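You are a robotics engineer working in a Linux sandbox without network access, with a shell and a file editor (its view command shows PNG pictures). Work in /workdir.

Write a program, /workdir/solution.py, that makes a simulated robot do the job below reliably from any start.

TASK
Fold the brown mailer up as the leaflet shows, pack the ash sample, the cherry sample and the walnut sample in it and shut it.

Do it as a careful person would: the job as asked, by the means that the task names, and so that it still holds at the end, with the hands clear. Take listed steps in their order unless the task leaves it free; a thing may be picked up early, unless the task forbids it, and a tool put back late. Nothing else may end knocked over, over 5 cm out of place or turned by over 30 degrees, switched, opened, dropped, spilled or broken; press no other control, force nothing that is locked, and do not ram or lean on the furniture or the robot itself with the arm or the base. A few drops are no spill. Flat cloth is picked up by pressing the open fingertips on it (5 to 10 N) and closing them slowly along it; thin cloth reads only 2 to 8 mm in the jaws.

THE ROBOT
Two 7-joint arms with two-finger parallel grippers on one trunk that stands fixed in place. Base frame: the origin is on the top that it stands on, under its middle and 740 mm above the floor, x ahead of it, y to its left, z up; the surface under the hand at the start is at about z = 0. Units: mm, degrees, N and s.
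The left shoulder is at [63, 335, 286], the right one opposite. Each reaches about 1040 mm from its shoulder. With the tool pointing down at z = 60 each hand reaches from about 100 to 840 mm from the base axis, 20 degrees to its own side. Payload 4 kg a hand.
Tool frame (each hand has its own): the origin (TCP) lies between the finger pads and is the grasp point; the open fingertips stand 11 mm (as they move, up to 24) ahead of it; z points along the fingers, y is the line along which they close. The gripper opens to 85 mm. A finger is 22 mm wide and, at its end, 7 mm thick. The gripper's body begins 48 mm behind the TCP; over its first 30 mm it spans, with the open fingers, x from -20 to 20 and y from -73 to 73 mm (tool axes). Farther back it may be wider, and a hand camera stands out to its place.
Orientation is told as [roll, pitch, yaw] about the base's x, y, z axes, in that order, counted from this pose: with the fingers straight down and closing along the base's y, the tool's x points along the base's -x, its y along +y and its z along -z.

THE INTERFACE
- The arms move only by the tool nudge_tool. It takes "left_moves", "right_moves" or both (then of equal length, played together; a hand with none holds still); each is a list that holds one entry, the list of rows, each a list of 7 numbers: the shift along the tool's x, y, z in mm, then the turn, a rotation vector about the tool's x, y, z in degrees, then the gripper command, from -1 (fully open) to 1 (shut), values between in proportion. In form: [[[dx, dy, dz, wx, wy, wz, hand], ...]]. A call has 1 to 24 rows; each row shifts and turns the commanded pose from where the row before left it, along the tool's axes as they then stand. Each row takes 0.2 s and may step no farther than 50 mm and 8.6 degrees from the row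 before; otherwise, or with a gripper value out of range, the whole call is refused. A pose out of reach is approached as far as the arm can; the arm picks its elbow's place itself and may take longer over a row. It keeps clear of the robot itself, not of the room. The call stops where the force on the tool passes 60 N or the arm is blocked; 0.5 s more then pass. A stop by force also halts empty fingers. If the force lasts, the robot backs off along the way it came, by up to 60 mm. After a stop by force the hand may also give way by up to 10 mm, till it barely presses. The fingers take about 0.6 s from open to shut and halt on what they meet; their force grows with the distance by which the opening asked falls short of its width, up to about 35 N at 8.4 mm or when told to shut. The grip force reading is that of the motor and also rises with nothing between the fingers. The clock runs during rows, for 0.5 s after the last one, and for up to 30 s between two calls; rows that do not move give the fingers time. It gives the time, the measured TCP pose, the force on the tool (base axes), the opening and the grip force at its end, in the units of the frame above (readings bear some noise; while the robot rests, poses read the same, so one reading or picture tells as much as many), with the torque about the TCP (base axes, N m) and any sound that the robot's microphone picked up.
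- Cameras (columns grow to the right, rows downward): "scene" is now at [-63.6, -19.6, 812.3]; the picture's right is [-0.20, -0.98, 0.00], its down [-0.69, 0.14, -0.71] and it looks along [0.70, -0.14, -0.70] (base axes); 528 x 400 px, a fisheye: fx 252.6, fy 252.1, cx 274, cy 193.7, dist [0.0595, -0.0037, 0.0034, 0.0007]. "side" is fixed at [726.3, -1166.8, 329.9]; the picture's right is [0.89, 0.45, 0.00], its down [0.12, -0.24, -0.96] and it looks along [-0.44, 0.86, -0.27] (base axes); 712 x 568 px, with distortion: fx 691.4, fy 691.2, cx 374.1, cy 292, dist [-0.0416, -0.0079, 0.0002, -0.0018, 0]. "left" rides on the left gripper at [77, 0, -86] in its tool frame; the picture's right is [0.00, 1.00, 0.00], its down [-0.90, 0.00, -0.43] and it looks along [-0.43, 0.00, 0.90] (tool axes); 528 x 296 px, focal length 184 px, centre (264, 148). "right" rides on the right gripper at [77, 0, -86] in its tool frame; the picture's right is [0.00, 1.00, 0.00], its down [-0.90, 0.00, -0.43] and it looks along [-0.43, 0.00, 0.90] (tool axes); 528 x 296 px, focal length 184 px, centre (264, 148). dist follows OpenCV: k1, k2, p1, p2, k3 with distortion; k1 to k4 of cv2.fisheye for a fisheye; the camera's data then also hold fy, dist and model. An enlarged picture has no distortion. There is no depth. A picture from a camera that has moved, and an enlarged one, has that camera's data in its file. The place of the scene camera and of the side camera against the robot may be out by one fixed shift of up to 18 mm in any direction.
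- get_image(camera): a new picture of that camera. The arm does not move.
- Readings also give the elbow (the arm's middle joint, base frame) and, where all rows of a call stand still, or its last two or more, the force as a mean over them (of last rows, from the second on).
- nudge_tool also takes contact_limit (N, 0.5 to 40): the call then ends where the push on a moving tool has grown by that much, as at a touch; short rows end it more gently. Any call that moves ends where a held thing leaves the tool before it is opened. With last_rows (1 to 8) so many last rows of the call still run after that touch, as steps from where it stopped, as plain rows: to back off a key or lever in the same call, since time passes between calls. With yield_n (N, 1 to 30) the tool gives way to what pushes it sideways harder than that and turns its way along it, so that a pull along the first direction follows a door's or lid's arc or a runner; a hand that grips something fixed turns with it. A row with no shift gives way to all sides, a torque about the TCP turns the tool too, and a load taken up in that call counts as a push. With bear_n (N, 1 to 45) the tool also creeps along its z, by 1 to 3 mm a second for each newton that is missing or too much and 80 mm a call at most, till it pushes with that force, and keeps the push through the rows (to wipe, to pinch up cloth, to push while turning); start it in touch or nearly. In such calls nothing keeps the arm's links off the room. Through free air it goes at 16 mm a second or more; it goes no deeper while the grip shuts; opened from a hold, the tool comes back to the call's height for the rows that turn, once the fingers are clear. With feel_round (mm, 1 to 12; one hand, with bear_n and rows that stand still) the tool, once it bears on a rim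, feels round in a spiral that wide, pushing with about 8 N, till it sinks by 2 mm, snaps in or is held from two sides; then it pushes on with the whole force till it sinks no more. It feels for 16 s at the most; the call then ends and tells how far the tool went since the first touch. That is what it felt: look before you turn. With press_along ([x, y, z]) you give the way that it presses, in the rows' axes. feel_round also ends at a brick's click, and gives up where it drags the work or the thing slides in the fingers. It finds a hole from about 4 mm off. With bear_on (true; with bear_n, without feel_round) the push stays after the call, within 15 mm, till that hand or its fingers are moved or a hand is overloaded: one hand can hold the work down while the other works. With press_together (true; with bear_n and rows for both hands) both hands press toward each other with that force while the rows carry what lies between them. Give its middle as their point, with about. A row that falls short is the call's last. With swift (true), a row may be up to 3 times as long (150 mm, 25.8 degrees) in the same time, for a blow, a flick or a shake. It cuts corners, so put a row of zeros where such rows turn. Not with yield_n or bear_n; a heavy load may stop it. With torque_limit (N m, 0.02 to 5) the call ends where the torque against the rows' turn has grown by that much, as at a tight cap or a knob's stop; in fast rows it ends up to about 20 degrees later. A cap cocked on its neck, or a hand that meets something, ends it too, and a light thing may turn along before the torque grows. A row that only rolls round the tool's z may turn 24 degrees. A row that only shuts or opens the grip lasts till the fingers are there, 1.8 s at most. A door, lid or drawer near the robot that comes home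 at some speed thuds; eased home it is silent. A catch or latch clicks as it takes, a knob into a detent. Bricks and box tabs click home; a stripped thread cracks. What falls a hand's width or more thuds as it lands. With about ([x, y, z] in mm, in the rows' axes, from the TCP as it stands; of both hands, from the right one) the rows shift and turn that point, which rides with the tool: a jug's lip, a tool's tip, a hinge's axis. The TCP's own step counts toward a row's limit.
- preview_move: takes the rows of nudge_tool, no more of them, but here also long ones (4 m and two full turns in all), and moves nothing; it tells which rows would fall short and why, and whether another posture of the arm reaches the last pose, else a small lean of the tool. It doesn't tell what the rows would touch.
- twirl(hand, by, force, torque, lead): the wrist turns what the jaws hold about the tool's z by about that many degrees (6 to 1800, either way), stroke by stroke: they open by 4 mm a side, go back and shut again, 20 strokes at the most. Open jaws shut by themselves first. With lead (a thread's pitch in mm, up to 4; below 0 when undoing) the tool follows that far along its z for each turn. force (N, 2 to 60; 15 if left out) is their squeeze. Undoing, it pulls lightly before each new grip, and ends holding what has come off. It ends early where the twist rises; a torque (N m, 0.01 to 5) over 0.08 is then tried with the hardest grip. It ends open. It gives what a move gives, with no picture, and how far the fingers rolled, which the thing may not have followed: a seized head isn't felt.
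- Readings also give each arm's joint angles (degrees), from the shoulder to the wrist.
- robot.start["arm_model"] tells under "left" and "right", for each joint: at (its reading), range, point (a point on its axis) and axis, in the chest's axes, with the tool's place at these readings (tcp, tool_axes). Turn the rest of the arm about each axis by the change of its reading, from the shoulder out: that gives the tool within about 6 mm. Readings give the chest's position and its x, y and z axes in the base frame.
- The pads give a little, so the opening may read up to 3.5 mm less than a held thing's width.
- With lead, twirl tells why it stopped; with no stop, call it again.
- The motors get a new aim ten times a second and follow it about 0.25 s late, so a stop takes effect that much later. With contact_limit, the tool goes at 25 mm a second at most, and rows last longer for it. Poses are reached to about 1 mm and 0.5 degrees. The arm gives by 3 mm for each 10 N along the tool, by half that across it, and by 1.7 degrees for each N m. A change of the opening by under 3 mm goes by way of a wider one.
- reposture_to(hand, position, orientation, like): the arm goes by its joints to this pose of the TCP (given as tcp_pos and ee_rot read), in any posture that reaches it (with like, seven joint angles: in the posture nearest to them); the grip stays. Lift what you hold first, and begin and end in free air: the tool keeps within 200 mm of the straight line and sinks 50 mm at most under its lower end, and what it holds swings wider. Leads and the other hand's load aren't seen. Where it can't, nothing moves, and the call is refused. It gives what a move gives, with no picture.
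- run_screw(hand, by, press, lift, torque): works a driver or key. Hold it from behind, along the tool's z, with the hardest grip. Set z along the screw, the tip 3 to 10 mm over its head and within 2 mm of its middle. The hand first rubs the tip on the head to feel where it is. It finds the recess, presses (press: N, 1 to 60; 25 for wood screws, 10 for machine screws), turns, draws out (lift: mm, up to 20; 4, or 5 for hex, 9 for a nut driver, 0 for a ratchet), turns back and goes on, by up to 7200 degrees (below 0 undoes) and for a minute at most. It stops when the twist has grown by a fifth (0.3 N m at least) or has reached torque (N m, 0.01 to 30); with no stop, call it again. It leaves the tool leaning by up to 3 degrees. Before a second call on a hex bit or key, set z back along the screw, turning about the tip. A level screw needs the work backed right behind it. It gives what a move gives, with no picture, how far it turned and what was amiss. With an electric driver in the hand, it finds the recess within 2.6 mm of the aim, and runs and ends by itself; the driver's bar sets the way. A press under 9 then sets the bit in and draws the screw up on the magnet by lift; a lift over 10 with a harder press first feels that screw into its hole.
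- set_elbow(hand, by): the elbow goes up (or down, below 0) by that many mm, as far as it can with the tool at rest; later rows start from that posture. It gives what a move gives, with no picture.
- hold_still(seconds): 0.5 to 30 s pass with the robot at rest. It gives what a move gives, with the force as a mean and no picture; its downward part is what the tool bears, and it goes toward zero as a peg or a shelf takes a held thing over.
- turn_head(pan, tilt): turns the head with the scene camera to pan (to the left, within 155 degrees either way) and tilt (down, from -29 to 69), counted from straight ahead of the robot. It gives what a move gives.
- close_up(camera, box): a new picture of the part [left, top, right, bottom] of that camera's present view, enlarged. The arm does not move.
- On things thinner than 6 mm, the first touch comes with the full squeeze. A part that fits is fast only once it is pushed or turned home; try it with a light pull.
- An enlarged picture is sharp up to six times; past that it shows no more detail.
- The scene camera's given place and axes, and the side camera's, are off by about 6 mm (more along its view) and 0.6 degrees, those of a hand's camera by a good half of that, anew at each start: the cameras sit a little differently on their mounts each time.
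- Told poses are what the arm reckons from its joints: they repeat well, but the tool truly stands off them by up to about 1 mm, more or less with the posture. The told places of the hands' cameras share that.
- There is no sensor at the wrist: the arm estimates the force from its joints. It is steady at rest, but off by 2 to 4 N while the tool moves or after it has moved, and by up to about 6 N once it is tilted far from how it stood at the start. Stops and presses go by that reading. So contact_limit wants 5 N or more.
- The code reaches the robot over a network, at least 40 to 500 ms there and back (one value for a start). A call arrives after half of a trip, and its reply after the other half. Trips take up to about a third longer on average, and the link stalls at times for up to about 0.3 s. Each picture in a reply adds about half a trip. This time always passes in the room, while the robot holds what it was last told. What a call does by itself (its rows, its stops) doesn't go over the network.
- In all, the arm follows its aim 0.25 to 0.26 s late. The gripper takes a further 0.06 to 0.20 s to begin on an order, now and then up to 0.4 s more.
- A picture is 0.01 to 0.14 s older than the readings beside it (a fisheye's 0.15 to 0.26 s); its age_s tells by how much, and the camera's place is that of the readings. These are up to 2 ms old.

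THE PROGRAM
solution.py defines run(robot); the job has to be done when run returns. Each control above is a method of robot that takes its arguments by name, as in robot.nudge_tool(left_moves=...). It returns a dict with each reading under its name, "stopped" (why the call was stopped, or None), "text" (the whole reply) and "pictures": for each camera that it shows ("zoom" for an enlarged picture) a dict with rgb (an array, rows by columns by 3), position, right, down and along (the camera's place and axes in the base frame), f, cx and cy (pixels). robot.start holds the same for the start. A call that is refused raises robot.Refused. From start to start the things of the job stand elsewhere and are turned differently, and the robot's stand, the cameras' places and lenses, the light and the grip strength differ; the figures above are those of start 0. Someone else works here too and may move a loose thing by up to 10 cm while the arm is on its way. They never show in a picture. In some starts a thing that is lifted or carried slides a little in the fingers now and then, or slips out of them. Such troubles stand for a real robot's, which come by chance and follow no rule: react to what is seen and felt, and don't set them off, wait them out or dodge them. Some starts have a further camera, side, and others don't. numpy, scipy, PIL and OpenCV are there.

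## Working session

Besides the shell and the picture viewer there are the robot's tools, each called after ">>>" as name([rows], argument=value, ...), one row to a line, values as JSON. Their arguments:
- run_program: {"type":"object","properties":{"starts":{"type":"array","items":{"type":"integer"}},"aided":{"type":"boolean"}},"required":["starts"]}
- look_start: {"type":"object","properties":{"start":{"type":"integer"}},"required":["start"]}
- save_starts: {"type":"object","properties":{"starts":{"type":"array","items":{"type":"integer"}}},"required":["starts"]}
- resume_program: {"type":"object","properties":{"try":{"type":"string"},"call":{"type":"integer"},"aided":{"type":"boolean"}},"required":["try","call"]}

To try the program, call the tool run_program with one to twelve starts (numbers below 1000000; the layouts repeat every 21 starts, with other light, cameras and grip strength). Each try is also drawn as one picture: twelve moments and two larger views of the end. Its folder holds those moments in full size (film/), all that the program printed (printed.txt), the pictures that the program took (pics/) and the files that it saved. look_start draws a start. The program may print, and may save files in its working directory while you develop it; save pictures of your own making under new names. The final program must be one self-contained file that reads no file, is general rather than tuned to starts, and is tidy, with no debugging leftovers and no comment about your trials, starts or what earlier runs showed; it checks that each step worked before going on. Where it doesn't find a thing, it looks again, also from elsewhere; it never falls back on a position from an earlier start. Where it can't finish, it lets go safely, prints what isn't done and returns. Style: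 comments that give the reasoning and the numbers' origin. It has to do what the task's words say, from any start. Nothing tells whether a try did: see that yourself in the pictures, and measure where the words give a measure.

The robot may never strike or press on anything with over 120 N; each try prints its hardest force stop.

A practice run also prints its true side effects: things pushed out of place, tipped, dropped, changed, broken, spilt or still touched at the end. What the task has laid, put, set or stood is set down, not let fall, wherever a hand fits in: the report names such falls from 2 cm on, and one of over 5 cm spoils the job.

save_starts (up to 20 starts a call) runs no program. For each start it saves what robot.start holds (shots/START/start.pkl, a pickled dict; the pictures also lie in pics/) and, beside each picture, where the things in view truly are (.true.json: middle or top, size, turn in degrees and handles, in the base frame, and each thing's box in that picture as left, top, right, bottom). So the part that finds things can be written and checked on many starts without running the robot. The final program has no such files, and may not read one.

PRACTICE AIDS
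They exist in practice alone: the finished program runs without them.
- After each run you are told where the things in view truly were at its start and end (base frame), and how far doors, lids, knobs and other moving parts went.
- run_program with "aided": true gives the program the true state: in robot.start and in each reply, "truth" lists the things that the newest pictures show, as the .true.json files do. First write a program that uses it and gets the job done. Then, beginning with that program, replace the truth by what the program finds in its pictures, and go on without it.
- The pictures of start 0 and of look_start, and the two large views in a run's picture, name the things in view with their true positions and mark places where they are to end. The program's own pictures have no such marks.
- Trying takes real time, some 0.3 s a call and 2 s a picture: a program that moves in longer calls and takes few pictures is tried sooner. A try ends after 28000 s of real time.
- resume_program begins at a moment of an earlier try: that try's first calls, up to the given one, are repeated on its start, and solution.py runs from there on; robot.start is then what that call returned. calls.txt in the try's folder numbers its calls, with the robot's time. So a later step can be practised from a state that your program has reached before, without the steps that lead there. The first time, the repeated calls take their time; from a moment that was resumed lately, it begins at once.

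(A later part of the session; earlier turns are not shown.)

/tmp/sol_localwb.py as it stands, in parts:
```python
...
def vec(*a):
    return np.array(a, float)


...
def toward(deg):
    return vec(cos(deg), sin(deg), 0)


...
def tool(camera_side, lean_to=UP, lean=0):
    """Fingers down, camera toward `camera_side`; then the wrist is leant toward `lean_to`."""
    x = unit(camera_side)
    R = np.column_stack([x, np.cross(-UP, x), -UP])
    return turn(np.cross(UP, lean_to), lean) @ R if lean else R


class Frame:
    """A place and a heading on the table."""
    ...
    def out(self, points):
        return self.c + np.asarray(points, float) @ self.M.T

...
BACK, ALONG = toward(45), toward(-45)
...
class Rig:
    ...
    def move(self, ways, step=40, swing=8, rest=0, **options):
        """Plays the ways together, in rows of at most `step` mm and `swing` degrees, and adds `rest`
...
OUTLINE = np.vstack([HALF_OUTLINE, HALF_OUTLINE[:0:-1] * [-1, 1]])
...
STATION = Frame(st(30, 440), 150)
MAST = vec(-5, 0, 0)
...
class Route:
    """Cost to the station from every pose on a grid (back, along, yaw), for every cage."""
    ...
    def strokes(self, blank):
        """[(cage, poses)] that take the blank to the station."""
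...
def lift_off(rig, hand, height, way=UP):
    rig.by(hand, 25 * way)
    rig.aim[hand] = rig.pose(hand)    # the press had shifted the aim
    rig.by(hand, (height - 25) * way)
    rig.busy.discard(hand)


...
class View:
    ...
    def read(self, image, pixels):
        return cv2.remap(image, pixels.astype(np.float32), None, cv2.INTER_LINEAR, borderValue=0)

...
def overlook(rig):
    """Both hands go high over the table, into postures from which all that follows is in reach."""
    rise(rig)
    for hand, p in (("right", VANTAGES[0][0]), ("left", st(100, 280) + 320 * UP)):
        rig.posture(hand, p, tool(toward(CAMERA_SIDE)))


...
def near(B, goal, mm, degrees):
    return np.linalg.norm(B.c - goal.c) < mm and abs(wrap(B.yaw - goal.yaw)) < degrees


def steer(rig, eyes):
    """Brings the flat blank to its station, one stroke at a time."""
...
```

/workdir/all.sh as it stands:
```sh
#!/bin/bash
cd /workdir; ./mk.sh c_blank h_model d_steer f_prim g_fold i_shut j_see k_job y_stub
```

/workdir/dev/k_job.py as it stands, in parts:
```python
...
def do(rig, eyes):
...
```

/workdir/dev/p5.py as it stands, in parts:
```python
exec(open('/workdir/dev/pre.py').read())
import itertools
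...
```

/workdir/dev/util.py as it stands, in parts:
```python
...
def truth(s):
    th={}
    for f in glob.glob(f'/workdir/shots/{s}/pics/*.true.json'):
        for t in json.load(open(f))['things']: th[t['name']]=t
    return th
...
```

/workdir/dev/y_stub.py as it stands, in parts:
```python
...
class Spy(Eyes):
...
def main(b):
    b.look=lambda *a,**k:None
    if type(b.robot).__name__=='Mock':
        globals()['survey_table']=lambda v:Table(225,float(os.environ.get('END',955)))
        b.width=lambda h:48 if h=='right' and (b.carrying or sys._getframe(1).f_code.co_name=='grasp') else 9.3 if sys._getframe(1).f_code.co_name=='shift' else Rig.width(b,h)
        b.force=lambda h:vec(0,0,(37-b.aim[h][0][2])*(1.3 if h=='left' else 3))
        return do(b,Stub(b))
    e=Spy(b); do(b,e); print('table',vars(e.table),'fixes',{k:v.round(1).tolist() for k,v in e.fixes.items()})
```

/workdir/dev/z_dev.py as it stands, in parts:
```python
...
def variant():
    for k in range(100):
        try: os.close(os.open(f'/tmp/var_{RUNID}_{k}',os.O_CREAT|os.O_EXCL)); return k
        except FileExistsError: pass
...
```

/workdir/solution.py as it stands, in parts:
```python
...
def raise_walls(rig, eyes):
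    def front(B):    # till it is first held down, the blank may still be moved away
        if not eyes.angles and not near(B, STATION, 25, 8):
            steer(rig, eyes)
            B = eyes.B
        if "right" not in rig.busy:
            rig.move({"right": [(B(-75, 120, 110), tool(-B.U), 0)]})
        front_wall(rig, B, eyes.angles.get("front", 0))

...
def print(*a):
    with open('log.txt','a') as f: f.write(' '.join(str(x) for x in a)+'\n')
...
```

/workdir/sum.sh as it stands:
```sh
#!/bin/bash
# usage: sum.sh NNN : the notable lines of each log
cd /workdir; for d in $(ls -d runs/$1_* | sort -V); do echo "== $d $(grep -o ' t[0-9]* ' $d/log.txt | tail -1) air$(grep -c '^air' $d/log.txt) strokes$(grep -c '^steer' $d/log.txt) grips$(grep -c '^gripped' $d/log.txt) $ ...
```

```bash
cd /workdir && cat > /tmp/e2.py <<'E'
def sub(f,a,b):
    p='/workdir/dev/'+f+'.py'; t=open(p).read(); assert t.count(a)==1,(f,a,t.count(a)); open(p,'w').write(t.replace(a,b))
sub('k_job','''        if not eyes.angles and not near(B, STATION, 25, 8):
            steer(rig, eyes)
            B = eyes.B
        if "right" not in rig.busy:
            rig.move({"right": [(B(-75, 120, 110), tool(-B.U), 0)]})
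''','''        if "right" in rig.busy:
            lift_off(rig, "right", 100)
        if not near(B, STATION, 25, 8):
            overlook(rig)
            steer(rig, eyes)
            B = eyes.B
        rig.move({"right": [(B(-75, 120, 110), tool(-B.U), 0)]})
''')
E
python3 /tmp/e2.py; ./all.sh; cat > /tmp/qb.py <<'E'
import runpy,sys,pickle,numpy as np,glob,re,time
sys.path.insert(0,'/workdir/dev'); from util import truth
for f in ('/tmp/sol_localwb.py','/workdir/solution.py'):
    G=runpy.run_path(f); globals().update({k:v for k,v in G.items() if not k.startswith('__') and k!='print'})
    t0=time.time(); r=Route(230); print('t',time.time()-t0); rng=np.random.default_rng(0); bad=[];ns=[]; cost=[]
    for n in range(21):
        t=truth(n if n<20 else 104)['brown mailer']
        for k in range(12):
            a=rng.uniform(0,360); B=Frame(vec(*t['centre'])+rng.uniform(40,100)*toward(a),t['yaw']+rng.uniform(-15,15))
            O=B.out(np.c_[OUTLINE,0*OUTLINE[:,0]])
            if (O@BACK).max()>235 or np.linalg.norm(O[:,:2]-MAST[:2],axis=1).min()<45: continue
            try: s=r.strokes(B); ns.append(len(s))
            except Trouble: bad.append((n,round(B.c@BACK),round(B.c@ALONG),round(B.yaw)))
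    print(f,len(ns),np.bincount(ns),bad)
E
python3 /tmp/qb.py; for s in 17 5 6; do python3 dry.py $s; done
```

```text
t 0.7210135459899902
/tmp/sol_localwb.py 165 [  0  11  53 101] [(2, -58, 228, -102), (2, -66, 246, -98)]
t 0.7727260589599609
/workdir/solution.py 165 [  0  11  44 110] [(2, -58, 228, -102), (2, -66, 246, -98)]
ok
calls 275 clock 558 elbow s max 328
ok
calls 300 clock 602 elbow s max 328
ok
calls 290 clock 587 elbow s max 328
```

```bash
cd /workdir && cat mk.sh && cp dev/y_stub.py /tmp/y_stub_plain.py && python3 - <<'E'
p='/workdir/dev/y_stub.py'; t=open(p).read()
t=t.replace('''    e=Spy(b); do(b,e)''','''    k=variant(); print('VARIANT',k)
    if k==0: b.fakes=0b1010101
    if k==1:
        real=sweep; left={146,151}
        def weak(rig,hand,crease,radius,first,last,R,sink=0):
            if last in left: left.discard(last); last-=20; print('   WEAK sweep')
            return real(rig,hand,crease,radius,first,last,R,sink)
        globals()['sweep']=weak
    e=Spy(b); do(b,e)''')
open(p,'w').write(t)
E
./all.sh; python3 dry.py 17
```

```text
#!/bin/bash
# usage: mk.sh name ... (dev files, without .py) ; a_geom b_arm z_dev are always included
cd /workdir; (echo "RUNID=$(date +%s)"; cat dev/a_geom.py dev/b_arm.py; for f in "$@"; do cat dev/$f.py; done; cat dev/z_dev.py) > solution.py; python3 -m py_compile solution.py
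ok
calls 275 clock 558 elbow s max 328
```

>>> run_program(starts=[2,9,131,111,124,140,6], aided=true)

```text
start 2: the program ran to its end; ended at 178 s after 139 calls; force stops 0; side effects: none; picture: runs/067_start2/film.png
truly, at the start (base frame, mm): brown mailer middle [192.0, -204.0, 2.0], turned -111.0 degrees; ash sample middle [377.0, -560.0, 8.0], turned 95.0 degrees; brown mailer inside top [196.0, -205.0, 3.0], turned -111.0 degrees; cherry sample middle [274.0, -473.0, 8.0], turned 91.0 degrees; walnut sample middle [543.0, -425.0, 8.0], turned 22.0 degrees; leaflet middle [495.0, -13.0, 133.0], turned -44.0 degrees; brown mailer left lid wing middle [412.0, -160.0, 2.0], turned to 0.0 degrees (shut 90.0, open 0.0); brown mailer left back ear middle [325.0, -117.0, 2.0], turned to 0.0 degrees (shut 90.0, open 0.0); brown mailer left inner wall middle [267.0, -4.0, 2.0], turned to 0.0 degrees (shut 90.0, open 0.0); brown mailer left wall top middle [254.0, -39.0, 2.0], turned to 0.0 degrees (shut 90.0, open 0.0); brown mailer lid middle [370.0, -270.0, 2.0], turned to -0.0 degrees (shut 90.0, open 0.0); brown mailer left outer wall middle [240.0, -75.0, 2.0], turned to 0.0 degrees (shut 90.0, open 0.0); brown mailer tuck flap middle [455.0, -302.0, 2.0], turned to -0.0 degrees (shut 90.0, open 0.0); brown mailer back wall middle [282.0, -237.0, 2.0], turned to -0.0 degrees (shut 90.0, open 0.0); brown mailer right lid wing middle [330.0, -381.0, 2.0], turned to 0.0 degrees (shut 90.0, open 0.0); brown mailer left front ear middle [148.0, -51.0, 2.0], turned to -0.0 degrees (shut 90.0, open 0.0)
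truly, at the end (base frame, mm): brown mailer middle [100.0, -368.0, 2.0], turned 151.0 degrees; ash sample middle [308.0, -633.0, 8.0], turned 135.0 degrees; brown mailer inside top [98.0, -372.0, 3.0], turned 151.0 degrees; cherry sample middle [394.0, -606.0, 8.0], turned 135.0 degrees; walnut sample middle [455.0, -554.0, 8.0], turned -45.0 degrees; brown mailer left front ear middle [258.0, -347.0, 2.0], turned to 0.0 degrees (shut 90.0, open 0.0); brown mailer left inner wall middle [287.0, -471.0, 2.0], turned to 0.3 degrees (shut 90.0, open 0.0); brown mailer right back ear middle [-57.0, -390.0, 1.0], turned to 0.0 degrees (shut 90.0, open 0.0); brown mailer left wall top middle [254.0, -453.0, 2.0], turned to 0.3 degrees (shut 90.0, open 0.0); brown mailer right lid wing middle [-95.0, -479.0, -1.0], turned to -0.4 degrees (shut 90.0, open 0.0); brown mailer left outer wall middle [221.0, -435.0, 2.0], turned to -0.8 degrees (shut 90.0, open 0.0); brown mailer right wall top middle [-54.0, -283.0, 2.0], turned to 0.0 degrees (shut 90.0, open 0.0); brown mailer right inner wall middle [-87.0, -265.0, 2.0], turned to 0.0 degrees (shut 90.0, open 0.0); brown mailer right outer wall middle [-21.0, -302.0, 2.0], turned to 0.2 degrees (shut 90.0, open 0.0); brown mailer left back ear middle [166.0, -512.0, 2.0], turned to 0.0 degrees (shut 90.0, open 0.0); brown mailer back wall middle [54.0, -452.0, 1.0], turned to -0.7 degrees (shut 90.0, open 0.0)
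truly, parts that move: brown mailer left lid wing turns from 90 (shut) to 0 (open) degrees: 0 at the start, 0 to 0 on the way, 0 at the end; brown mailer left back ear turns from 90 (shut) to 0 (open) degrees: 0 at the start, 0 to 0 on the way, 0 at the end; brown mailer left inner wall turns from 90 (shut) to 0 (open) degrees: 0 at the start, 0 to 0.3 on the way, 0.3 at the end; brown mailer left wall top turns from 90 (shut) to 0 (open) degrees: 0 at the start, 0 to 0.3 on the way, 0.3 at the end; brown mailer lid turns from 90 (shut) to 0 (open) degrees: -0 at the start, -0.8 to -0 on the way, -0.8 at the end; brown mailer left outer wall turns from 90 (shut) to 0 (open) degrees: 0 at the start, -0.8 to 0 on the way, -0.8 at the end; brown mailer tuck flap turns from 90 (shut) to 0 (open) degrees: -0 at the start, -0 to -0 on the way, 0 at the end; brown mailer back wall turns from 90 (shut) to 0 (open) degrees: -0 at the start, -0.7 to -0 on the way, -0.7 at the end

start 9: the program ran to its end; ended at 796 s after 484 calls; force stops 0; side effects: none; picture: runs/067_start9/film.png
truly, at the start (base frame, mm): brown mailer middle [238.0, -400.0, 2.0], turned -55.0 degrees; ash sample middle [484.0, -556.0, 8.0], turned -66.0 degrees; brown mailer inside top [241.0, -398.0, 3.0], turned -55.0 degrees; cherry sample middle [575.0, -677.0, 8.0], turned -133.0 degrees; walnut sample middle [588.0, -494.0, 8.0], turned 49.0 degrees; leaflet middle [560.0, -78.0, 133.0], turned -45.0 degrees; brown mailer right inner wall middle [359.0, -576.0, 2.0], turned to 0.0 degrees (shut 90.0, open 0.0); brown mailer right wall top middle [338.0, -545.0, 2.0], turned to 0.0 degrees (shut 90.0, open 0.0); brown mailer right back ear middle [388.0, -451.0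, 2.0], turned to 0.0 degrees (shut 90.0, open 0.0); brown mailer right outer wall middle [316.0, -514.0, 2.0], turned to 0.0 degrees (shut 90.0, open 0.0); brown mailer right lid wing middle [462.0, -389.0, 2.0], turned to 0.0 degrees (shut 90.0, open 0.0); brown mailer right front ear middle [232.0, -559.0, 2.0], turned to -0.0 degrees (shut 90.0, open 0.0); brown mailer back wall middle [317.0, -345.0, 2.0], turned to -0.0 degrees (shut 90.0, open 0.0); brown mailer lid middle [395.0, -292.0, 2.0], turned to -0.0 degrees (shut 90.0, open 0.0); brown mailer tuck flap middle [469.0, -240.0, 2.0], turned to -0.0 degrees (shut 90.0, open 0.0); brown mailer front wall middle [159.0, -455.0, 2.0], turned to 0.0 degrees (shut 90.0, open 0.0)
truly, at the end (base frame, mm): brown mailer middle [459.0, -423.0, 2.0], turned 89.0 degrees; ash sample middle [456.0, -371.0, 11.0], turned -1.0 degrees; brown mailer inside top [455.0, -423.0, 3.0], turned 89.0 degrees; cherry sample middle [452.0, -477.0, 11.0], turned 179.0 degrees; walnut sample middle [453.0, -424.0, 11.0], turned -1.0 degrees; brown mailer right wall top middle [461.0, -323.0, 71.0], turned to 88.8 degrees (shut 90.0, open 0.0); brown mailer lid middle [452.0, -423.0, 70.0], turned to 94.8 degrees (shut 90.0, open 0.0); brown mailer right outer wall middle [461.0, -320.0, 36.0], turned to 89.6 degrees (shut 90.0, open 0.0); brown mailer right front ear middle [498.0, -324.0, 37.0], turned to 89.5 degrees (shut 90.0, open 0.0); brown mailer right lid wing middle [454.0, -331.0, 44.0], turned to 89.1 degrees (shut 90.0, open 0.0); brown mailer right inner wall middle [461.0, -327.0, 37.0], turned to 90.6 degrees (shut 90.0, open 0.0); brown mailer right back ear middle [425.0, -322.0, 37.0], turned to 89.5 degrees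 (shut 90.0, open 0.0); brown mailer left wall top middle [457.0, -523.0, 71.0], turned to 84.5 degrees (shut 90.0, open 0.0); leaflet middle [560.0, -78.0, 133.0], turned -45.0 degrees; brown mailer tuck flap middle [515.0, -424.0, 39.0], turned to 83.9 degrees (shut 90.0, open 0.0); brown mailer front wall middle [524.0, -425.0, 36.0], turned to 84.8 degrees (shut 90.0, open 0.0)
truly, parts that move: brown mailer right inner wall turns from 90 (shut) to 0 (open) degrees: 0 at the start, 0 to 132.8 on the way, 90.6 at the end; brown mailer right wall top turns from 90 (shut) to 0 (open) degrees: 0 at the start, 0 to 92.2 on the way, 88.8 at the end; brown mailer right back ear turns from 90 (shut) to 0 (open) degrees: 0 at the start, -57.6 to 153.4 on the way, 89.5 at the end; brown mailer right outer wall turns from 90 (shut) to 0 (open) degrees: 0 at the start, 0 to 90.6 on the way, 89.6 at the end; brown mailer right lid wing turns from 90 (shut) to 0 (open) degrees: 0 at the start, -0.2 to 153.8 on the way, 89.1 at the end; brown mailer right front ear turns from 90 (shut) to 0 (open) degrees: -0 at the start, -16.4 to 153 on the way, 89.5 at the end; brown mailer back wall turns from 90 (shut) to 0 (open) degrees: -0 at the start, -0.1 to 154.8 on the way, 85.5 at the end; brown mailer lid turns from 90 (shut) to 0 (open) degrees: -0 at the start, -76.5 to 94.8 on the way, 94.8 at the end

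start 131: the program ran to its end; ended at 395 s after 253 calls; force stops 1, the hardest at 60 N; side effects: none; picture: runs/067_start131/film.png
truly, at the start (base frame, mm): brown mailer middle [250.0, -419.0, 2.0], turned -84.0 degrees; ash sample middle [497.0, -721.0, 8.0], turned 179.0 degrees; brown mailer inside top [254.0, -418.0, 3.0], turned -84.0 degrees; cherry sample middle [435.0, -623.0, 8.0], turned -47.0 degrees; walnut sample middle [661.0, -484.0, 8.0], turned 96.0 degrees; leaflet middle [581.0, -106.0, 133.0], turned -46.0 degrees; brown mailer right lid wing middle [452.0, -515.0, 2.0], turned to 0.0 degrees (shut 90.0, open 0.0); brown mailer right back ear middle [358.0, -535.0, 2.0], turned to 0.0 degrees (shut 90.0, open 0.0); brown mailer lid middle [439.0, -398.0, 2.0], turned to -0.0 degrees (shut 90.0, open 0.0); brown mailer tuck flap middle [529.0, -388.0, 2.0], turned to -0.0 degrees (shut 90.0, open 0.0); brown mailer back wall middle [345.0, -408.0, 2.0], turned to -0.0 degrees (shut 90.0, open 0.0); brown mailer right outer wall middle [265.0, -556.0, 2.0], turned to 0.0 degrees (shut 90.0, open 0.0); brown mailer right wall top middle [269.0, -594.0, 2.0], turned to 0.0 degrees (shut 90.0, open 0.0); brown mailer right inner wall middle [273.0, -631.0, 2.0], turned to 0.0 degrees (shut 90.0, open 0.0); brown mailer left lid wing middle [427.0, -281.0, 2.0], turned to 0.0 degrees (shut 90.0, open 0.0); brown mailer left back ear middle [330.0, -282.0, 2.0], turned to 0.0 degrees (shut 90.0, open 0.0)
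truly, at the end (base frame, mm): brown mailer middle [337.0, -295.0, 2.0], turned 152.0 degrees; ash sample middle [497.0, -721.0, 8.0], turned 179.0 degrees; brown mailer inside top [335.0, -299.0, 3.0], turned 152.0 degrees; cherry sample middle [528.0, -627.0, 8.0], turned 45.0 degrees; walnut sample middle [655.0, -485.0, 8.0], turned -135.0 degrees; brown mailer left lid wing middle [388.0, -449.0, 113.0], turned to 0.0 degrees (shut 90.0, open 0.0); brown mailer left wall top middle [426.0, -342.0, 71.0], turned to 82.3 degrees (shut 90.0, open 0.0); brown mailer tuck flap middle [259.0, -441.0, 183.0], turned to 24.4 degrees (shut 90.0, open 0.0); brown mailer right lid wing middle [181.0, -338.0, 113.0], turned to 0.0 degrees (shut 90.0, open 0.0); brown mailer lid middle [285.0, -393.0, 112.0], turned to -39.4 degrees (shut 90.0, open 0.0); brown mailer front wall middle [368.0, -238.0, 36.0], turned to 84.0 degrees (shut 90.0, open 0.0); brown mailer left back ear middle [408.0, -375.0, 37.0], turned to 89.5 degrees (shut 90.0, open 0.0); brown mailer right front ear middle [257.0, -175.0, 34.0], turned to -6.7 degrees (shut 90.0, open 0.0); brown mailer left inner wall middle [422.0, -341.0, 37.0], turned to 97.0 degrees (shut 90.0, open 0.0); brown mailer left outer wall middle [429.0, -344.0, 36.0], turned to 89.6 degrees (shut 90.0, open 0.0); brown mailer left front ear middle [443.0, -309.0, 37.0], turned to 89.5 degrees (shut 90.0, open 0.0)
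truly, parts that move: brown mailer right lid wing turns from 90 (shut) to 0 (open) degrees: 0 at the start, 0 to 0.1 on the way, 0 at the end; brown mailer right back ear turns from 90 (shut) to 0 (open) degrees: 0 at the start, -54.1 to 0.1 on the way, -27.7 at the end; brown mailer lid turns from 90 (shut) to 0 (open) degrees: -0 at the start, -76.2 to 24.2 on the way, -39.4 at the end; brown mailer tuck flap turns from 90 (shut) to 0 (open) degrees: -0 at the start, -0 to 64 on the way, 24.4 at the end; brown mailer back wall turns from 90 (shut) to 0 (open) degrees: -0 at the start, -0 to 153.7 on the way, 84 at the end; brown mailer right outer wall turns from 90 (shut) to 0 (open) degrees: 0 at the start, 0 to 0.4 on the way, 0.1 at the end; brown mailer right wall top turns from 90 (shut) to 0 (open) degrees: 0 at the start, -0.6 to 0 on the way, -0.1 at the end; brown mailer right inner wall turns from 90 (shut) to 0 (open) degrees: 0 at the start, -0.9 to 0 on the way, -0.1 at the end

start 111: the program ran to its end; ended at 795 s after 488 calls; force stops 0; side effects: none; picture: runs/067_start111/film.png
truly, at the start (base frame, mm): brown mailer middle [288.0, -393.0, 2.0], turned -80.0 degrees; ash sample middle [420.0, -694.0, 8.0], turned 10.0 degrees; brown mailer inside top [292.0, -392.0, 3.0], turned -80.0 degrees; cherry sample middle [515.0, -591.0, 8.0], turned -83.0 degrees; walnut sample middle [635.0, -537.0, 8.0], turned 85.0 degrees; leaflet middle [589.0, -114.0, 133.0], turned -46.0 degrees; brown mailer left inner wall middle [251.0, -183.0, 2.0], turned to 0.0 degrees (shut 90.0, open 0.0); brown mailer left wall top middle [257.0, -219.0, 2.0], turned to 0.0 degrees (shut 90.0, open 0.0); brown mailer right back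 ear middle [403.0, -502.0, 2.0], turned to 0.0 degrees (shut 90.0, open 0.0); brown mailer left back ear middle [359.0, -251.0, 2.0], turned to 0.0 degrees (shut 90.0, open 0.0); brown mailer right outer wall middle [312.0, -529.0, 2.0], turned to 0.0 degrees (shut 90.0, open 0.0); brown mailer right wall top middle [318.0, -566.0, 2.0], turned to 0.0 degrees (shut 90.0, open 0.0); brown mailer left lid wing middle [455.0, -243.0, 2.0], turned to 0.0 degrees (shut 90.0, open 0.0); brown mailer right inner wall middle [325.0, -602.0, 2.0], turned to 0.0 degrees (shut 90.0, open 0.0); brown mailer left outer wall middle [264.0, -257.0, 2.0], turned to 0.0 degrees (shut 90.0, open 0.0); brown mailer right lid wing middle [496.0, -476.0, 2.0], turned to 0.0 degrees (shut 90.0, open 0.0)
truly, at the end (base frame, mm): brown mailer middle [460.0, -425.0, 2.0], turned 89.0 degrees; ash sample middle [454.0, -368.0, 11.0], turned 0.0 degrees; brown mailer inside top [456.0, -425.0, 3.0], turned 89.0 degrees; cherry sample middle [454.0, -483.0, 11.0], turned -1.0 degrees; walnut sample middle [454.0, -426.0, 11.0], turned 179.0 degrees; brown mailer right wall top middle [462.0, -325.0, 71.0], turned to 87.6 degrees (shut 90.0, open 0.0); brown mailer lid middle [453.0, -425.0, 68.0], turned to 96.6 degrees (shut 90.0, open 0.0); brown mailer right outer wall middle [462.0, -322.0, 36.0], turned to 89.6 degrees (shut 90.0, open 0.0); brown mailer right front ear middle [499.0, -326.0, 37.0], turned to 89.5 degrees (shut 90.0, open 0.0); brown mailer right inner wall middle [462.0, -329.0, 37.0], turned to 91.8 degrees (shut 90.0, open 0.0); brown mailer right lid wing middle [454.0, -333.0, 42.0], turned to 90.0 degrees (shut 90.0, open 0.0); leaflet middle [589.0, -114.0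, 133.0], turned -46.0 degrees; brown mailer right back ear middle [425.0, -325.0, 37.0], turned to 89.5 degrees (shut 90.0, open 0.0); brown mailer left wall top middle [459.0, -526.0, 71.0], turned to 86.1 degrees (shut 90.0, open 0.0); brown mailer tuck flap middle [516.0, -426.0, 35.0], turned to 82.3 degrees (shut 90.0, open 0.0); brown mailer front wall middle [525.0, -427.0, 36.0], turned to 84.7 degrees (shut 90.0, open 0.0)
truly, parts that move: brown mailer left inner wall turns from 90 (shut) to 0 (open) degrees: 0 at the start, 0 to 128 on the way, 93.2 at the end; brown mailer left wall top turns from 90 (shut) to 0 (open) degrees: 0 at the start, -0.3 to 91.5 on the way, 86.1 at the end; brown mailer right back ear turns from 90 (shut) to 0 (open) degrees: 0 at the start, -58.7 to 153.2 on the way, 89.5 at the end; brown mailer left back ear turns from 90 (shut) to 0 (open) degrees: 0 at the start, -58.7 to 151.4 on the way, 89.5 at the end; brown mailer right outer wall turns from 90 (shut) to 0 (open) degrees: 0 at the start, 0 to 90.6 on the way, 89.6 at the end; brown mailer right wall top turns from 90 (shut) to 0 (open) degrees: 0 at the start, -0.1 to 91.8 on the way, 87.6 at the end; brown mailer left lid wing turns from 90 (shut) to 0 (open) degrees: 0 at the start, 0 to 151.4 on the way, 89.6 at the end; brown mailer right inner wall turns from 90 (shut) to 0 (open) degrees: 0 at the start, -0.1 to 131.4 on the way, 91.8 at the end

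start 124: the program ran to its end; ended at 866 s after 496 calls; force stops 0; side effects: none; picture: runs/067_start124/film.png
truly, at the start (base frame, mm): brown mailer middle [246.0, -436.0, 2.0], turned -28.0 degrees; ash sample middle [506.0, -748.0, 8.0], turned 8.0 degrees; brown mailer inside top [248.0, -433.0, 3.0], turned -28.0 degrees; cherry sample middle [462.0, -636.0, 8.0], turned -149.0 degrees; walnut sample middle [584.0, -410.0, 8.0], turned -108.0 degrees; brown mailer right inner wall middle [435.0, -535.0, 2.0], turned to 0.0 degrees (shut 90.0, open 0.0); brown mailer right wall top middle [402.0, -518.0, 2.0], turned to 0.0 degrees (shut 90.0, open 0.0); brown mailer tuck flap middle [377.0, -187.0, 2.0], turned to -0.0 degrees (shut 90.0, open 0.0); brown mailer right outer wall middle [368.0, -500.0, 2.0], turned to 0.0 degrees (shut 90.0, open 0.0); leaflet middle [611.0, -135.0, 133.0], turned -44.0 degrees; brown mailer right front ear middle [315.0, -579.0, 2.0], turned to -0.0 degrees (shut 90.0, open 0.0); brown mailer right back ear middle [403.0, -411.0, 2.0], turned to 0.0 degrees (shut 90.0, open 0.0); brown mailer left lid wing middle [230.0, -212.0, 2.0], turned to 0.0 degrees (shut 90.0, open 0.0); brown mailer lid middle [334.0, -267.0, 2.0], turned to -0.0 degrees (shut 90.0, open 0.0); brown mailer front wall middle [202.0, -521.0, 2.0], turned to 0.0 degrees (shut 90.0, open 0.0); brown mailer right lid wing middle [439.0, -322.0, 2.0], turned to 0.0 degrees (shut 90.0, open 0.0)
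truly, at the end (base frame, mm): brown mailer middle [461.0, -420.0, 2.0], turned 89.0 degrees; ash sample middle [457.0, -367.0, 11.0], turned -1.0 degrees; brown mailer inside top [457.0, -420.0, 3.0], turned 89.0 degrees; cherry sample middle [454.0, -471.0, 11.0], turned 179.0 degrees; walnut sample middle [458.0, -419.0, 11.0], turned -1.0 degrees; brown mailer right wall top middle [464.0, -320.0, 71.0], turned to 86.4 degrees (shut 90.0, open 0.0); brown mailer lid middle [453.0, -420.0, 71.0], turned to 94.9 degrees (shut 90.0, open 0.0); brown mailer right outer wall middle [464.0, -317.0, 36.0], turned to 89.6 degrees (shut 90.0, open 0.0); brown mailer right lid wing middle [456.0, -328.0, 45.0], turned to 91.1 degrees (shut 90.0, open 0.0); brown mailer right front ear middle [501.0, -321.0, 37.0], turned to 89.5 degrees (shut 90.0, open 0.0); brown mailer right inner wall middle [464.0, -324.0, 37.0], turned to 93.0 degrees (shut 90.0, open 0.0); brown mailer right back ear middle [427.0, -319.0, 37.0], turned to 89.5 degrees (shut 90.0, open 0.0); leaflet middle [611.0, -135.0, 133.0], turned -44.0 degrees; brown mailer left wall top middle [459.0, -520.0, 71.0], turned to 84.0 degrees (shut 90.0, open 0.0); brown mailer tuck flap middle [517.0, -421.0, 40.0], turned to 83.6 degrees (shut 90.0, open 0.0); brown mailer front wall middle [526.0, -422.0, 36.0], turned to 84.7 degrees (shut 90.0, open 0.0)
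truly, parts that move: brown mailer right inner wall turns from 90 (shut) to 0 (open) degrees: 0 at the start, 0 to 130.1 on the way, 93 at the end; brown mailer right wall top turns from 90 (shut) to 0 (open) degrees: 0 at the start, 0 to 91.8 on the way, 86.4 at the end; brown mailer tuck flap turns from 90 (shut) to 0 (open) degrees: -0 at the start, -0 to 103.8 on the way, 83.6 at the end; brown mailer right outer wall turns from 90 (shut) to 0 (open) degrees: 0 at the start, 0 to 90.6 on the way, 89.6 at the end; brown mailer right front ear turns from 90 (shut) to 0 (open) degrees: -0 at the start, -25.1 to 150.5 on the way, 89.5 at the end; brown mailer right back ear turns from 90 (shut) to 0 (open) degrees: 0 at the start, -53.1 to 155.3 on the way, 89.5 at the end; brown mailer left lid wing turns from 90 (shut) to 0 (open) degrees: 0 at the start, 0 to 154.9 on the way, 91.8 at the end; brown mailer lid turns from 90 (shut) to 0 (open) degrees: -0 at the start, -74.8 to 96.2 on the way, 94.9 at the end

start 140: the program ran to its end; ended at 893 s after 590 calls; force stops 0; side effects: none; picture: runs/067_start140/film.png
truly, at the start (base frame, mm): brown mailer middle [249.0, -394.0, 2.0], turned -53.0 degrees; ash sample middle [485.0, -612.0, 8.0], turned 75.0 degrees; brown mailer inside top [252.0, -392.0, 3.0], turned -53.0 degrees; cherry sample middle [467.0, -492.0, 8.0], turned -130.0 degrees; walnut sample middle [546.0, -727.0, 8.0], turned -121.0 degrees; leaflet middle [568.0, -115.0, 133.0], turned -49.0 degrees; brown mailer right back ear middle [401.0, -440.0, 2.0], turned to 0.0 degrees (shut 90.0, open 0.0); brown mailer right outer wall middle [332.0, -505.0, 2.0], turned to 0.0 degrees (shut 90.0, open 0.0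); brown mailer right lid wing middle [472.0, -374.0, 2.0], turned to 0.0 degrees (shut 90.0, open 0.0); brown mailer right wall top middle [354.0, -535.0, 2.0], turned to 0.0 degrees (shut 90.0, open 0.0); brown mailer right inner wall middle [377.0, -565.0, 2.0], turned to 0.0 degrees (shut 90.0, open 0.0); brown mailer back wall middle [326.0, -337.0, 2.0], turned to -0.0 degrees (shut 90.0, open 0.0); brown mailer tuck flap middle [474.0, -226.0, 2.0], turned to -0.0 degrees (shut 90.0, open 0.0); brown mailer lid middle [402.0, -280.0, 2.0], turned to -0.0 degrees (shut 90.0, open 0.0); brown mailer right front ear middle [250.0, -553.0, 2.0], turned to -0.0 degrees (shut 90.0, open 0.0); brown mailer left lid wing middle [331.0, -186.0, 2.0], turned to 0.0 degrees (shut 90.0, open 0.0)
truly, at the end (base frame, mm): brown mailer middle [462.0, -424.0, 2.0], turned 89.0 degrees; ash sample middle [458.0, -369.0, 11.0], turned 180.0 degrees; brown mailer inside top [458.0, -424.0, 3.0], turned 89.0 degrees; cherry sample middle [457.0, -478.0, 11.0], turned 179.0 degrees; walnut sample middle [459.0, -422.0, 11.0], turned 179.0 degrees; brown mailer right wall top middle [463.0, -323.0, 71.0], turned to 87.5 degrees (shut 90.0, open 0.0); leaflet middle [568.0, -115.0, 133.0], turned -49.0 degrees; brown mailer lid middle [454.0, -423.0, 72.0], turned to 93.8 degrees (shut 90.0, open 0.0); brown mailer right outer wall middle [463.0, -320.0, 36.0], turned to 89.6 degrees (shut 90.0, open 0.0); brown mailer right lid wing middle [456.0, -332.0, 46.0], turned to 91.2 degrees (shut 90.0, open 0.0); brown mailer right front ear middle [500.0, -324.0, 37.0], turned to 89.5 degrees (shut 90.0, open 0.0); brown mailer right inner wall middle [463.0, -327.0, 37.0], turned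 to 91.9 degrees (shut 90.0, open 0.0); brown mailer right back ear middle [426.0, -323.0, 37.0], turned to 89.5 degrees (shut 90.0, open 0.0); brown mailer left wall top middle [461.0, -524.0, 71.0], turned to 82.2 degrees (shut 90.0, open 0.0); brown mailer tuck flap middle [518.0, -424.0, 43.0], turned to 84.4 degrees (shut 90.0, open 0.0); brown mailer front wall middle [527.0, -424.0, 36.0], turned to 84.6 degrees (shut 90.0, open 0.0)
truly, parts that move: brown mailer right back ear turns from 90 (shut) to 0 (open) degrees: 0 at the start, -57.4 to 154.8 on the way, 89.5 at the end; brown mailer right outer wall turns from 90 (shut) to 0 (open) degrees: 0 at the start, 0 to 90.6 on the way, 89.6 at the end; brown mailer right lid wing turns from 90 (shut) to 0 (open) degrees: 0 at the start, -0.1 to 153.6 on the way, 91.2 at the end; brown mailer right wall top turns from 90 (shut) to 0 (open) degrees: 0 at the start, 0 to 90.9 on the way, 87.5 at the end; brown mailer right inner wall turns from 90 (shut) to 0 (open) degrees: 0 at the start, 0 to 134.2 on the way, 91.9 at the end; brown mailer back wall turns from 90 (shut) to 0 (open) degrees: -0 at the start, -0 to 154.7 on the way, 84.5 at the end; brown mailer tuck flap turns from 90 (shut) to 0 (open) degrees: -0 at the start, -0 to 100.8 on the way, 84.4 at the end; brown mailer lid turns from 90 (shut) to 0 (open) degrees: -0 at the start, -75.4 to 93.8 on the way, 93.8 at the end

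start 6: the program ran to its end; ended at 956 s after 483 calls; force stops 0; side effects: none; picture: runs/067_start6/film.png
truly, at the start (base frame, mm): brown mailer middle [288.0, -393.0, 2.0], turned -80.0 degrees; ash sample middle [420.0, -694.0, 8.0], turned 10.0 degrees; brown mailer inside top [292.0, -392.0, 3.0], turned -80.0 degrees; cherry sample middle [515.0, -591.0, 8.0], turned -83.0 degrees; walnut sample middle [635.0, -537.0, 8.0], turned 85.0 degrees; leaflet middle [589.0, -114.0, 133.0], turned -46.0 degrees; brown mailer right back ear middle [403.0, -502.0, 2.0], turned to 0.0 degrees (shut 90.0, open 0.0); brown mailer right lid wing middle [496.0, -476.0, 2.0], turned to 0.0 degrees (shut 90.0, open 0.0); brown mailer right inner wall middle [325.0, -602.0, 2.0], turned to 0.0 degrees (shut 90.0, open 0.0); brown mailer right wall top middle [318.0, -566.0, 2.0], turned to 0.0 degrees (shut 90.0, open 0.0); brown mailer left inner wall middle [251.0, -183.0, 2.0], turned to 0.0 degrees (shut 90.0, open 0.0); brown mailer right outer wall middle [312.0, -529.0, 2.0], turned to 0.0 degrees (shut 90.0, open 0.0); brown mailer left back ear middle [359.0, -251.0, 2.0], turned to 0.0 degrees (shut 90.0, open 0.0); brown mailer left wall top middle [257.0, -219.0, 2.0], turned to 0.0 degrees (shut 90.0, open 0.0); brown mailer left lid wing middle [455.0, -243.0, 2.0], turned to 0.0 degrees (shut 90.0, open 0.0); brown mailer left outer wall middle [264.0, -257.0, 2.0], turned to 0.0 degrees (shut 90.0, open 0.0)
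truly, at the end (base frame, mm): brown mailer middle [460.0, -423.0, 2.0], turned 89.0 degrees; ash sample middle [456.0, -367.0, 11.0], turned -1.0 degrees; brown mailer inside top [456.0, -423.0, 3.0], turned 89.0 degrees; cherry sample middle [454.0, -482.0, 11.0], turned -1.0 degrees; walnut sample middle [453.0, -424.0, 11.0], turned 179.0 degrees; brown mailer right wall top middle [462.0, -322.0, 71.0], turned to 86.5 degrees (shut 90.0, open 0.0); brown mailer lid middle [453.0, -422.0, 69.0], turned to 95.8 degrees (shut 90.0, open 0.0); brown mailer right outer wall middle [462.0, -319.0, 36.0], turned to 89.6 degrees (shut 90.0, open 0.0); brown mailer right front ear middle [499.0, -323.0, 37.0], turned to 89.5 degrees (shut 90.0, open 0.0); brown mailer right lid wing middle [455.0, -331.0, 43.0], turned to 90.4 degrees (shut 90.0, open 0.0); brown mailer right inner wall middle [462.0, -326.0, 37.0], turned to 92.9 degrees (shut 90.0, open 0.0); leaflet middle [589.0, -114.0, 133.0], turned -46.0 degrees; brown mailer right back ear middle [426.0, -322.0, 37.0], turned to 89.5 degrees (shut 90.0, open 0.0); brown mailer left wall top middle [458.0, -523.0, 71.0], turned to 86.9 degrees (shut 90.0, open 0.0); brown mailer tuck flap middle [516.0, -424.0, 37.0], turned to 83.1 degrees (shut 90.0, open 0.0); brown mailer front wall middle [524.0, -424.0, 36.0], turned to 84.8 degrees (shut 90.0, open 0.0)
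truly, parts that move: brown mailer right back ear turns from 90 (shut) to 0 (open) degrees: 0 at the start, -38.9 to 154.1 on the way, 89.5 at the end; brown mailer right lid wing turns from 90 (shut) to 0 (open) degrees: 0 at the start, -0.5 to 152.8 on the way, 90.4 at the end; brown mailer right inner wall turns from 90 (shut) to 0 (open) degrees: 0 at the start, -0.1 to 131.4 on the way, 92.9 at the end; brown mailer right wall top turns from 90 (shut) to 0 (open) degrees: 0 at the start, -0.1 to 92 on the way, 86.5 at the end; brown mailer left inner wall turns from 90 (shut) to 0 (open) degrees: 0 at the start, 0 to 124.5 on the way, 92.4 at the end; brown mailer right outer wall turns from 90 (shut) to 0 (open) degrees: 0 at the start, 0 to 90.6 on the way, 89.6 at the end; brown mailer left back ear turns from 90 (shut) to 0 (open) degrees: 0 at the start, -38.9 to 149.9 on the way, 89.5 at the end; brown mailer left wall top turns from 90 (shut) to 0 (open) degrees: 0 at the start, -0.5 to 92.1 on the way, 86.9 at the end
```

```bash
cd /workdir; grep -H "VARIANT" runs/067_*/log.txt; ./sum.sh 067; echo; grep -v "locate\|sample " runs/067_start2/log.txt | tail -32 | cut -c1-260; echo ======; grep -v "locate\|sample " runs/067_start131/log.txt | tail -48 | cut -c1-260
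```

```text
runs/067_start111/log.txt:VARIANT 5
runs/067_start124/log.txt:VARIANT 2
runs/067_start131/log.txt:VARIANT 4
runs/067_start140/log.txt:VARIANT 1
runs/067_start2/log.txt:VARIANT 0
runs/067_start6/log.txt:VARIANT 3
runs/067_start9/log.txt:VARIANT 6
== runs/067_start2  t167  air0 strokes1 grips6  minq  q0.81
Stopped: the mailer lies where the hands cannot steer it. Not done: bringing the blank into place; raising the front and back walls; closing the sides; packing the sample
== runs/067_start6  t954  air4 strokes3 grips5 jolts 0 minq  q0.79
== runs/067_start9  t796  air3 strokes4 grips5 jolts 0 minq  q0.84
== runs/067_start111  t794  air3 strokes4 grips5 jolts 0 minq  q0.83
== runs/067_start124  t865  air4 strokes5 grips5 jolts 0 minq  q0.63
== runs/067_start131  t381  air2 strokes10 grips2 jolts 1 minq  q0.83
   STOP #247 nudge_tool stopped in row 2 (right hand): the force on the tool passed its limit at 60 N (the readings are from after the stop); the commanded pose is now th
    raise Trouble("the %s hand stopped short: %s" % (" and ".join(ways), why or "out of reach"))
<run_path>.Trouble: the right hand stopped short: stopped in row 2 (right hand): the force on the tool passed its limit at 60 N (the readings are from after the stop); th
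Stopped: the right hand stopped short: stopped in row 2 (right hand): the force on the tool passed its limit at 60 N (the readings are from after the stop); the commanded
== runs/067_start140  t893  air4 strokes12 grips5 jolts 0 minq  q0.77

   STOP #46 nudge_tool stopped in row 3 (right hand): the force on the tool changed by as much as was asked; the commanded pose now lies on the row's line, as far along as the tool got 
down #46 t54 r 383.6 303.7 27.1 F 0.1 -0.2 -0.3 w48.0
gripped #60 t69 r 228.4 117.7 26.4 F -0.3 -0.3 3.2 w49.2
down #63 t74 r 310.9 338.8 27.7 F 0.5 0.9 5.2 w48.5
gripped #73 t88 r 83.6 407.5 26.3 F 0.3 0.5 -0.5 w48.0
   STOP #75 nudge_tool stopped in row 8 (right hand): the held thing left the tool; the commanded pose is now the measured one 
gripped #84 t101 r 129.2 400.1 26.5 F -0.2 -0.4 0.5 w48.0
down #87 t106 r 236.7 370.7 26.3 F 0.1 -1.4 4.1 w48.0
gripped #97 t119 r 382.3 304.2 26.9 F -0.1 0.8 -1.1 w48.0
   STOP #100 nudge_tool stopped in row 3 (right hand): the force on the tool changed by as much as was asked; the commanded pose now lies on the row's line, as far along as the tool got 
down #100 t124 r 360.9 259.0 26.6 F 0.1 -0.5 0.0 w48.0
gripped #110 t137 r 308.8 338.3 26.3 F 0.7 0.7 -1.1 w48.0
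down #113 t140 r 304.7 328.3 26.0 F -0.3 -1.1 3.0 w48.0
bring_into_place #122 t149 q0.95/437 at -10 279 -110.2  | err 1.3 -1.2 0.8 
blank #133 t167 q0.81/263 at -191 332 151.5  | err -0.6 1.6 0.5 
steer #133 t167 q0.81/263 at -191 332 151.5  | err -0.6 1.6 0.5 
Traceback (most recent call last):
  File "solution.py", line 1921, in do
    stage(rig, eyes)
    ~~~~~^^^^^^^^^^^
  File "solution.py", line 1895, in bring_into_place
    steer(rig, eyes)
    ~~~~~^^^^^^^^^^^
  File "solution.py", line 1742, in steer
    cage, poses = route.strokes(eyes.B)[0]
                  ~~~~~~~~~~~~~^^^^^^^^
  File "solution.py", line 450, in strokes
    raise Trouble("the mailer lies where the hands cannot steer it")
<run_path>.Trouble: the mailer lies where the hands cannot steer it

Stopped: the mailer lies where the hands cannot steer it. Not done: bringing the blank into place; raising the front and back walls; closing the sides; packing the samples; bending the lid's wings; shutting the lid.
table {'leaflet': np.float64(241.99999999999997), 'end': np.float64(752.0)} fixes {'scene': [13.3, 4.1, -28.7, -0.2, -0.6, 0.4], 'left': [2.1, -1.7, -4.1, 0.1, -0.4, -0.3], 'right': [5.8, 2.2, -3.5, 0.2, -0.1, -0.2]}
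======
short 3.0 #184 t242 r -69.8 36.0 48.3 F -0.6 14.1 23.8 w0.0
short -0.8 #185 t243 r -70.0 34.2 45.9 F -0.6 12.9 23.5 w0.0
raise_walls #190 t256 q0.89/324 at 33 443 151.6 bac=82 lid=-39 tuc=28 +baea=-29 -baea=-27 | err 1.6 -2.0 0.6 bac:84 lid:-39 tuc:24 -baea:-28
press jolts 0 #195 t264 l 64.7 -7.2 26.8 F 9.4 -8.6 30.9 w0.0
close_side #199 t267 q0.83/236 at 32 444 151.3  | err 0.2 -1.0 0.3 
short -1.0 #203 t280 r -76.1 25.2 36.7 F -0.4 -2.4 0.8 w0.0
close_side #208 t292 q0.87/208 at 31 445 151.2 -baea=90 bac=79 | err 0.9 -0.5 0.2 bac:79 -baea:89
short 0.2 #213 t306 r -78.8 -27.9 36.8 F 0.2 0.6 1.8 w0.0
close_side #218 t319 q0.87/230 at 31 446 151.3 -frea=90 fro=80 | err 0.4 -0.5 0.3 fro:79 -frea:90
edge give 8.0 shift 0.0 #220 t324 r -222.1 0.9 23.6 F -10.4 -0.2 1.0 w51.3
lifted give 4.7 #221 t329 r -178.6 0.8 87.4 F -4.8 0.9 7.7 w50.5
roll #227 t345 r -97.6 0.7 78.1 F -1.6 -1.4 4.3 w46.4
roll #228 t347 r -96.9 0.5 69.2 F -2.1 -0.1 3.2 w28.4
close_side #231 t347 q0.90/221 at 31 446 151.7 -ou=90 -to=10 -in=127 | err 0.5 -1.7 -0.3 -ou:90 -to:8 -in:129
pinch g40 #233 t356 r -100.5 -10.6 40.9 F 4.9 1.5 23.1 w9.3
bear z-4 s1 g0 #235 t360 r -96.2 -9.9 35.2 F -11.1 2.4 30.9 w28.7
set g0 #236 t363 r -95.6 -9.9 34.6 F -10.4 1.6 29.6 w28.7
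air g41 #237 t366 r -100.6 -10.4 37.1 F -3.3 1.0 -2.2 w9.3
bear z2 s1 g42 #238 t367 r -100.6 -10.4 36.9 F 1.8 3.4 23.5 w9.3
bear z-4 s0 g42 #239 t369 r -100.7 -10.4 36.3 F 2.5 3.7 38.9 w9.3
bear z-6 s-0 g42 #240 t370 r -100.8 -10.4 35.7 F 2.9 2.2 37.9 w9.3
bear z-9 s-1 g42 #241 t371 r -100.8 -10.7 35.2 F 2.9 4.3 45.8 w9.3
   SOUND heard: click, click
air g42 #242 t375 r -100.8 -10.8 37.9 F -1.3 0.9 6.2 w9.3
bear z2 s0 g42 #243 t376 r -100.8 -10.8 37.7 F 1.8 2.6 21.9 w9.3
bear z-4 s-0 g42 #244 t378 r -100.7 -10.7 37.4 F 1.6 3.1 39.8 w9.3
bear z-7 s-1 g41 #245 t379 r -100.8 -10.8 37.0 F 3.0 1.5 47.5 w9.3
press jolts 1 #246 t381 l 64.1 -7.6 26.9 F 9.8 -8.7 29.7 w0.0
   STOP #247 nudge_tool stopped in row 2 (right hand): the force on the tool passed its limit at 60 N (the readings are from after the stop); the commanded pose is now the measured one 
Traceback (most recent call last):
  File "solution.py", line 1921, in do
    stage(rig, eyes)
    ~~~~~^^^^^^^^^^^
  File "solution.py", line 1818, in close_sides
    close_side(rig, eyes, "right", -1)
    ~~~~~~~~~~^^^^^^^^^^^^^^^^^^^^^^^^
  File "solution.py", line 1807, in close_side
    lock_side(rig, hand, B, side)
    ~~~~~~~~~^^^^^^^^^^^^^^^^^^^^
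  File "solution.py", line 800, in lock_side
    rig.move({hand: [astride(z, 90 + shift, 106 + shift)]}, rest=4)
    ~~~~~~~~^^^^^^^^^^^^^^^^^^^^^^^^^^^^^^^^^^^^^^^^^^^^^^^^^^^^^^^
  File "solution.py", line 243, in move
    raise Trouble("the %s hand stopped short: %s" % (" and ".join(ways), why or "out of reach"))
<run_path>.Trouble: the right hand stopped short: stopped in row 2 (right hand): the force on the tool passed its limit at 60 N (the readings are from after the stop); the commanded pose is now the measured one

Stopped: the right hand stopped short: stopped in row 2 (right hand): the force on the tool passed its limit at 60 N (the readings are from after the stop); the commanded pose is now the measured one. Not done: closing the sides; packing the samples; bending t
table {'leaflet': np.float64(238.00000000000003), 'end': np.float64(952.0)} fixes {'scene': [7.9, 6.8, -10.0, -0.2, -0.5, 0.4], 'left': [-3.1, -2.3, 4.2, 0.2, 0.4, -0.1], 'right': [-2.2, 1.6, 9.0, 0.3, 0.1, 0.5]}
```

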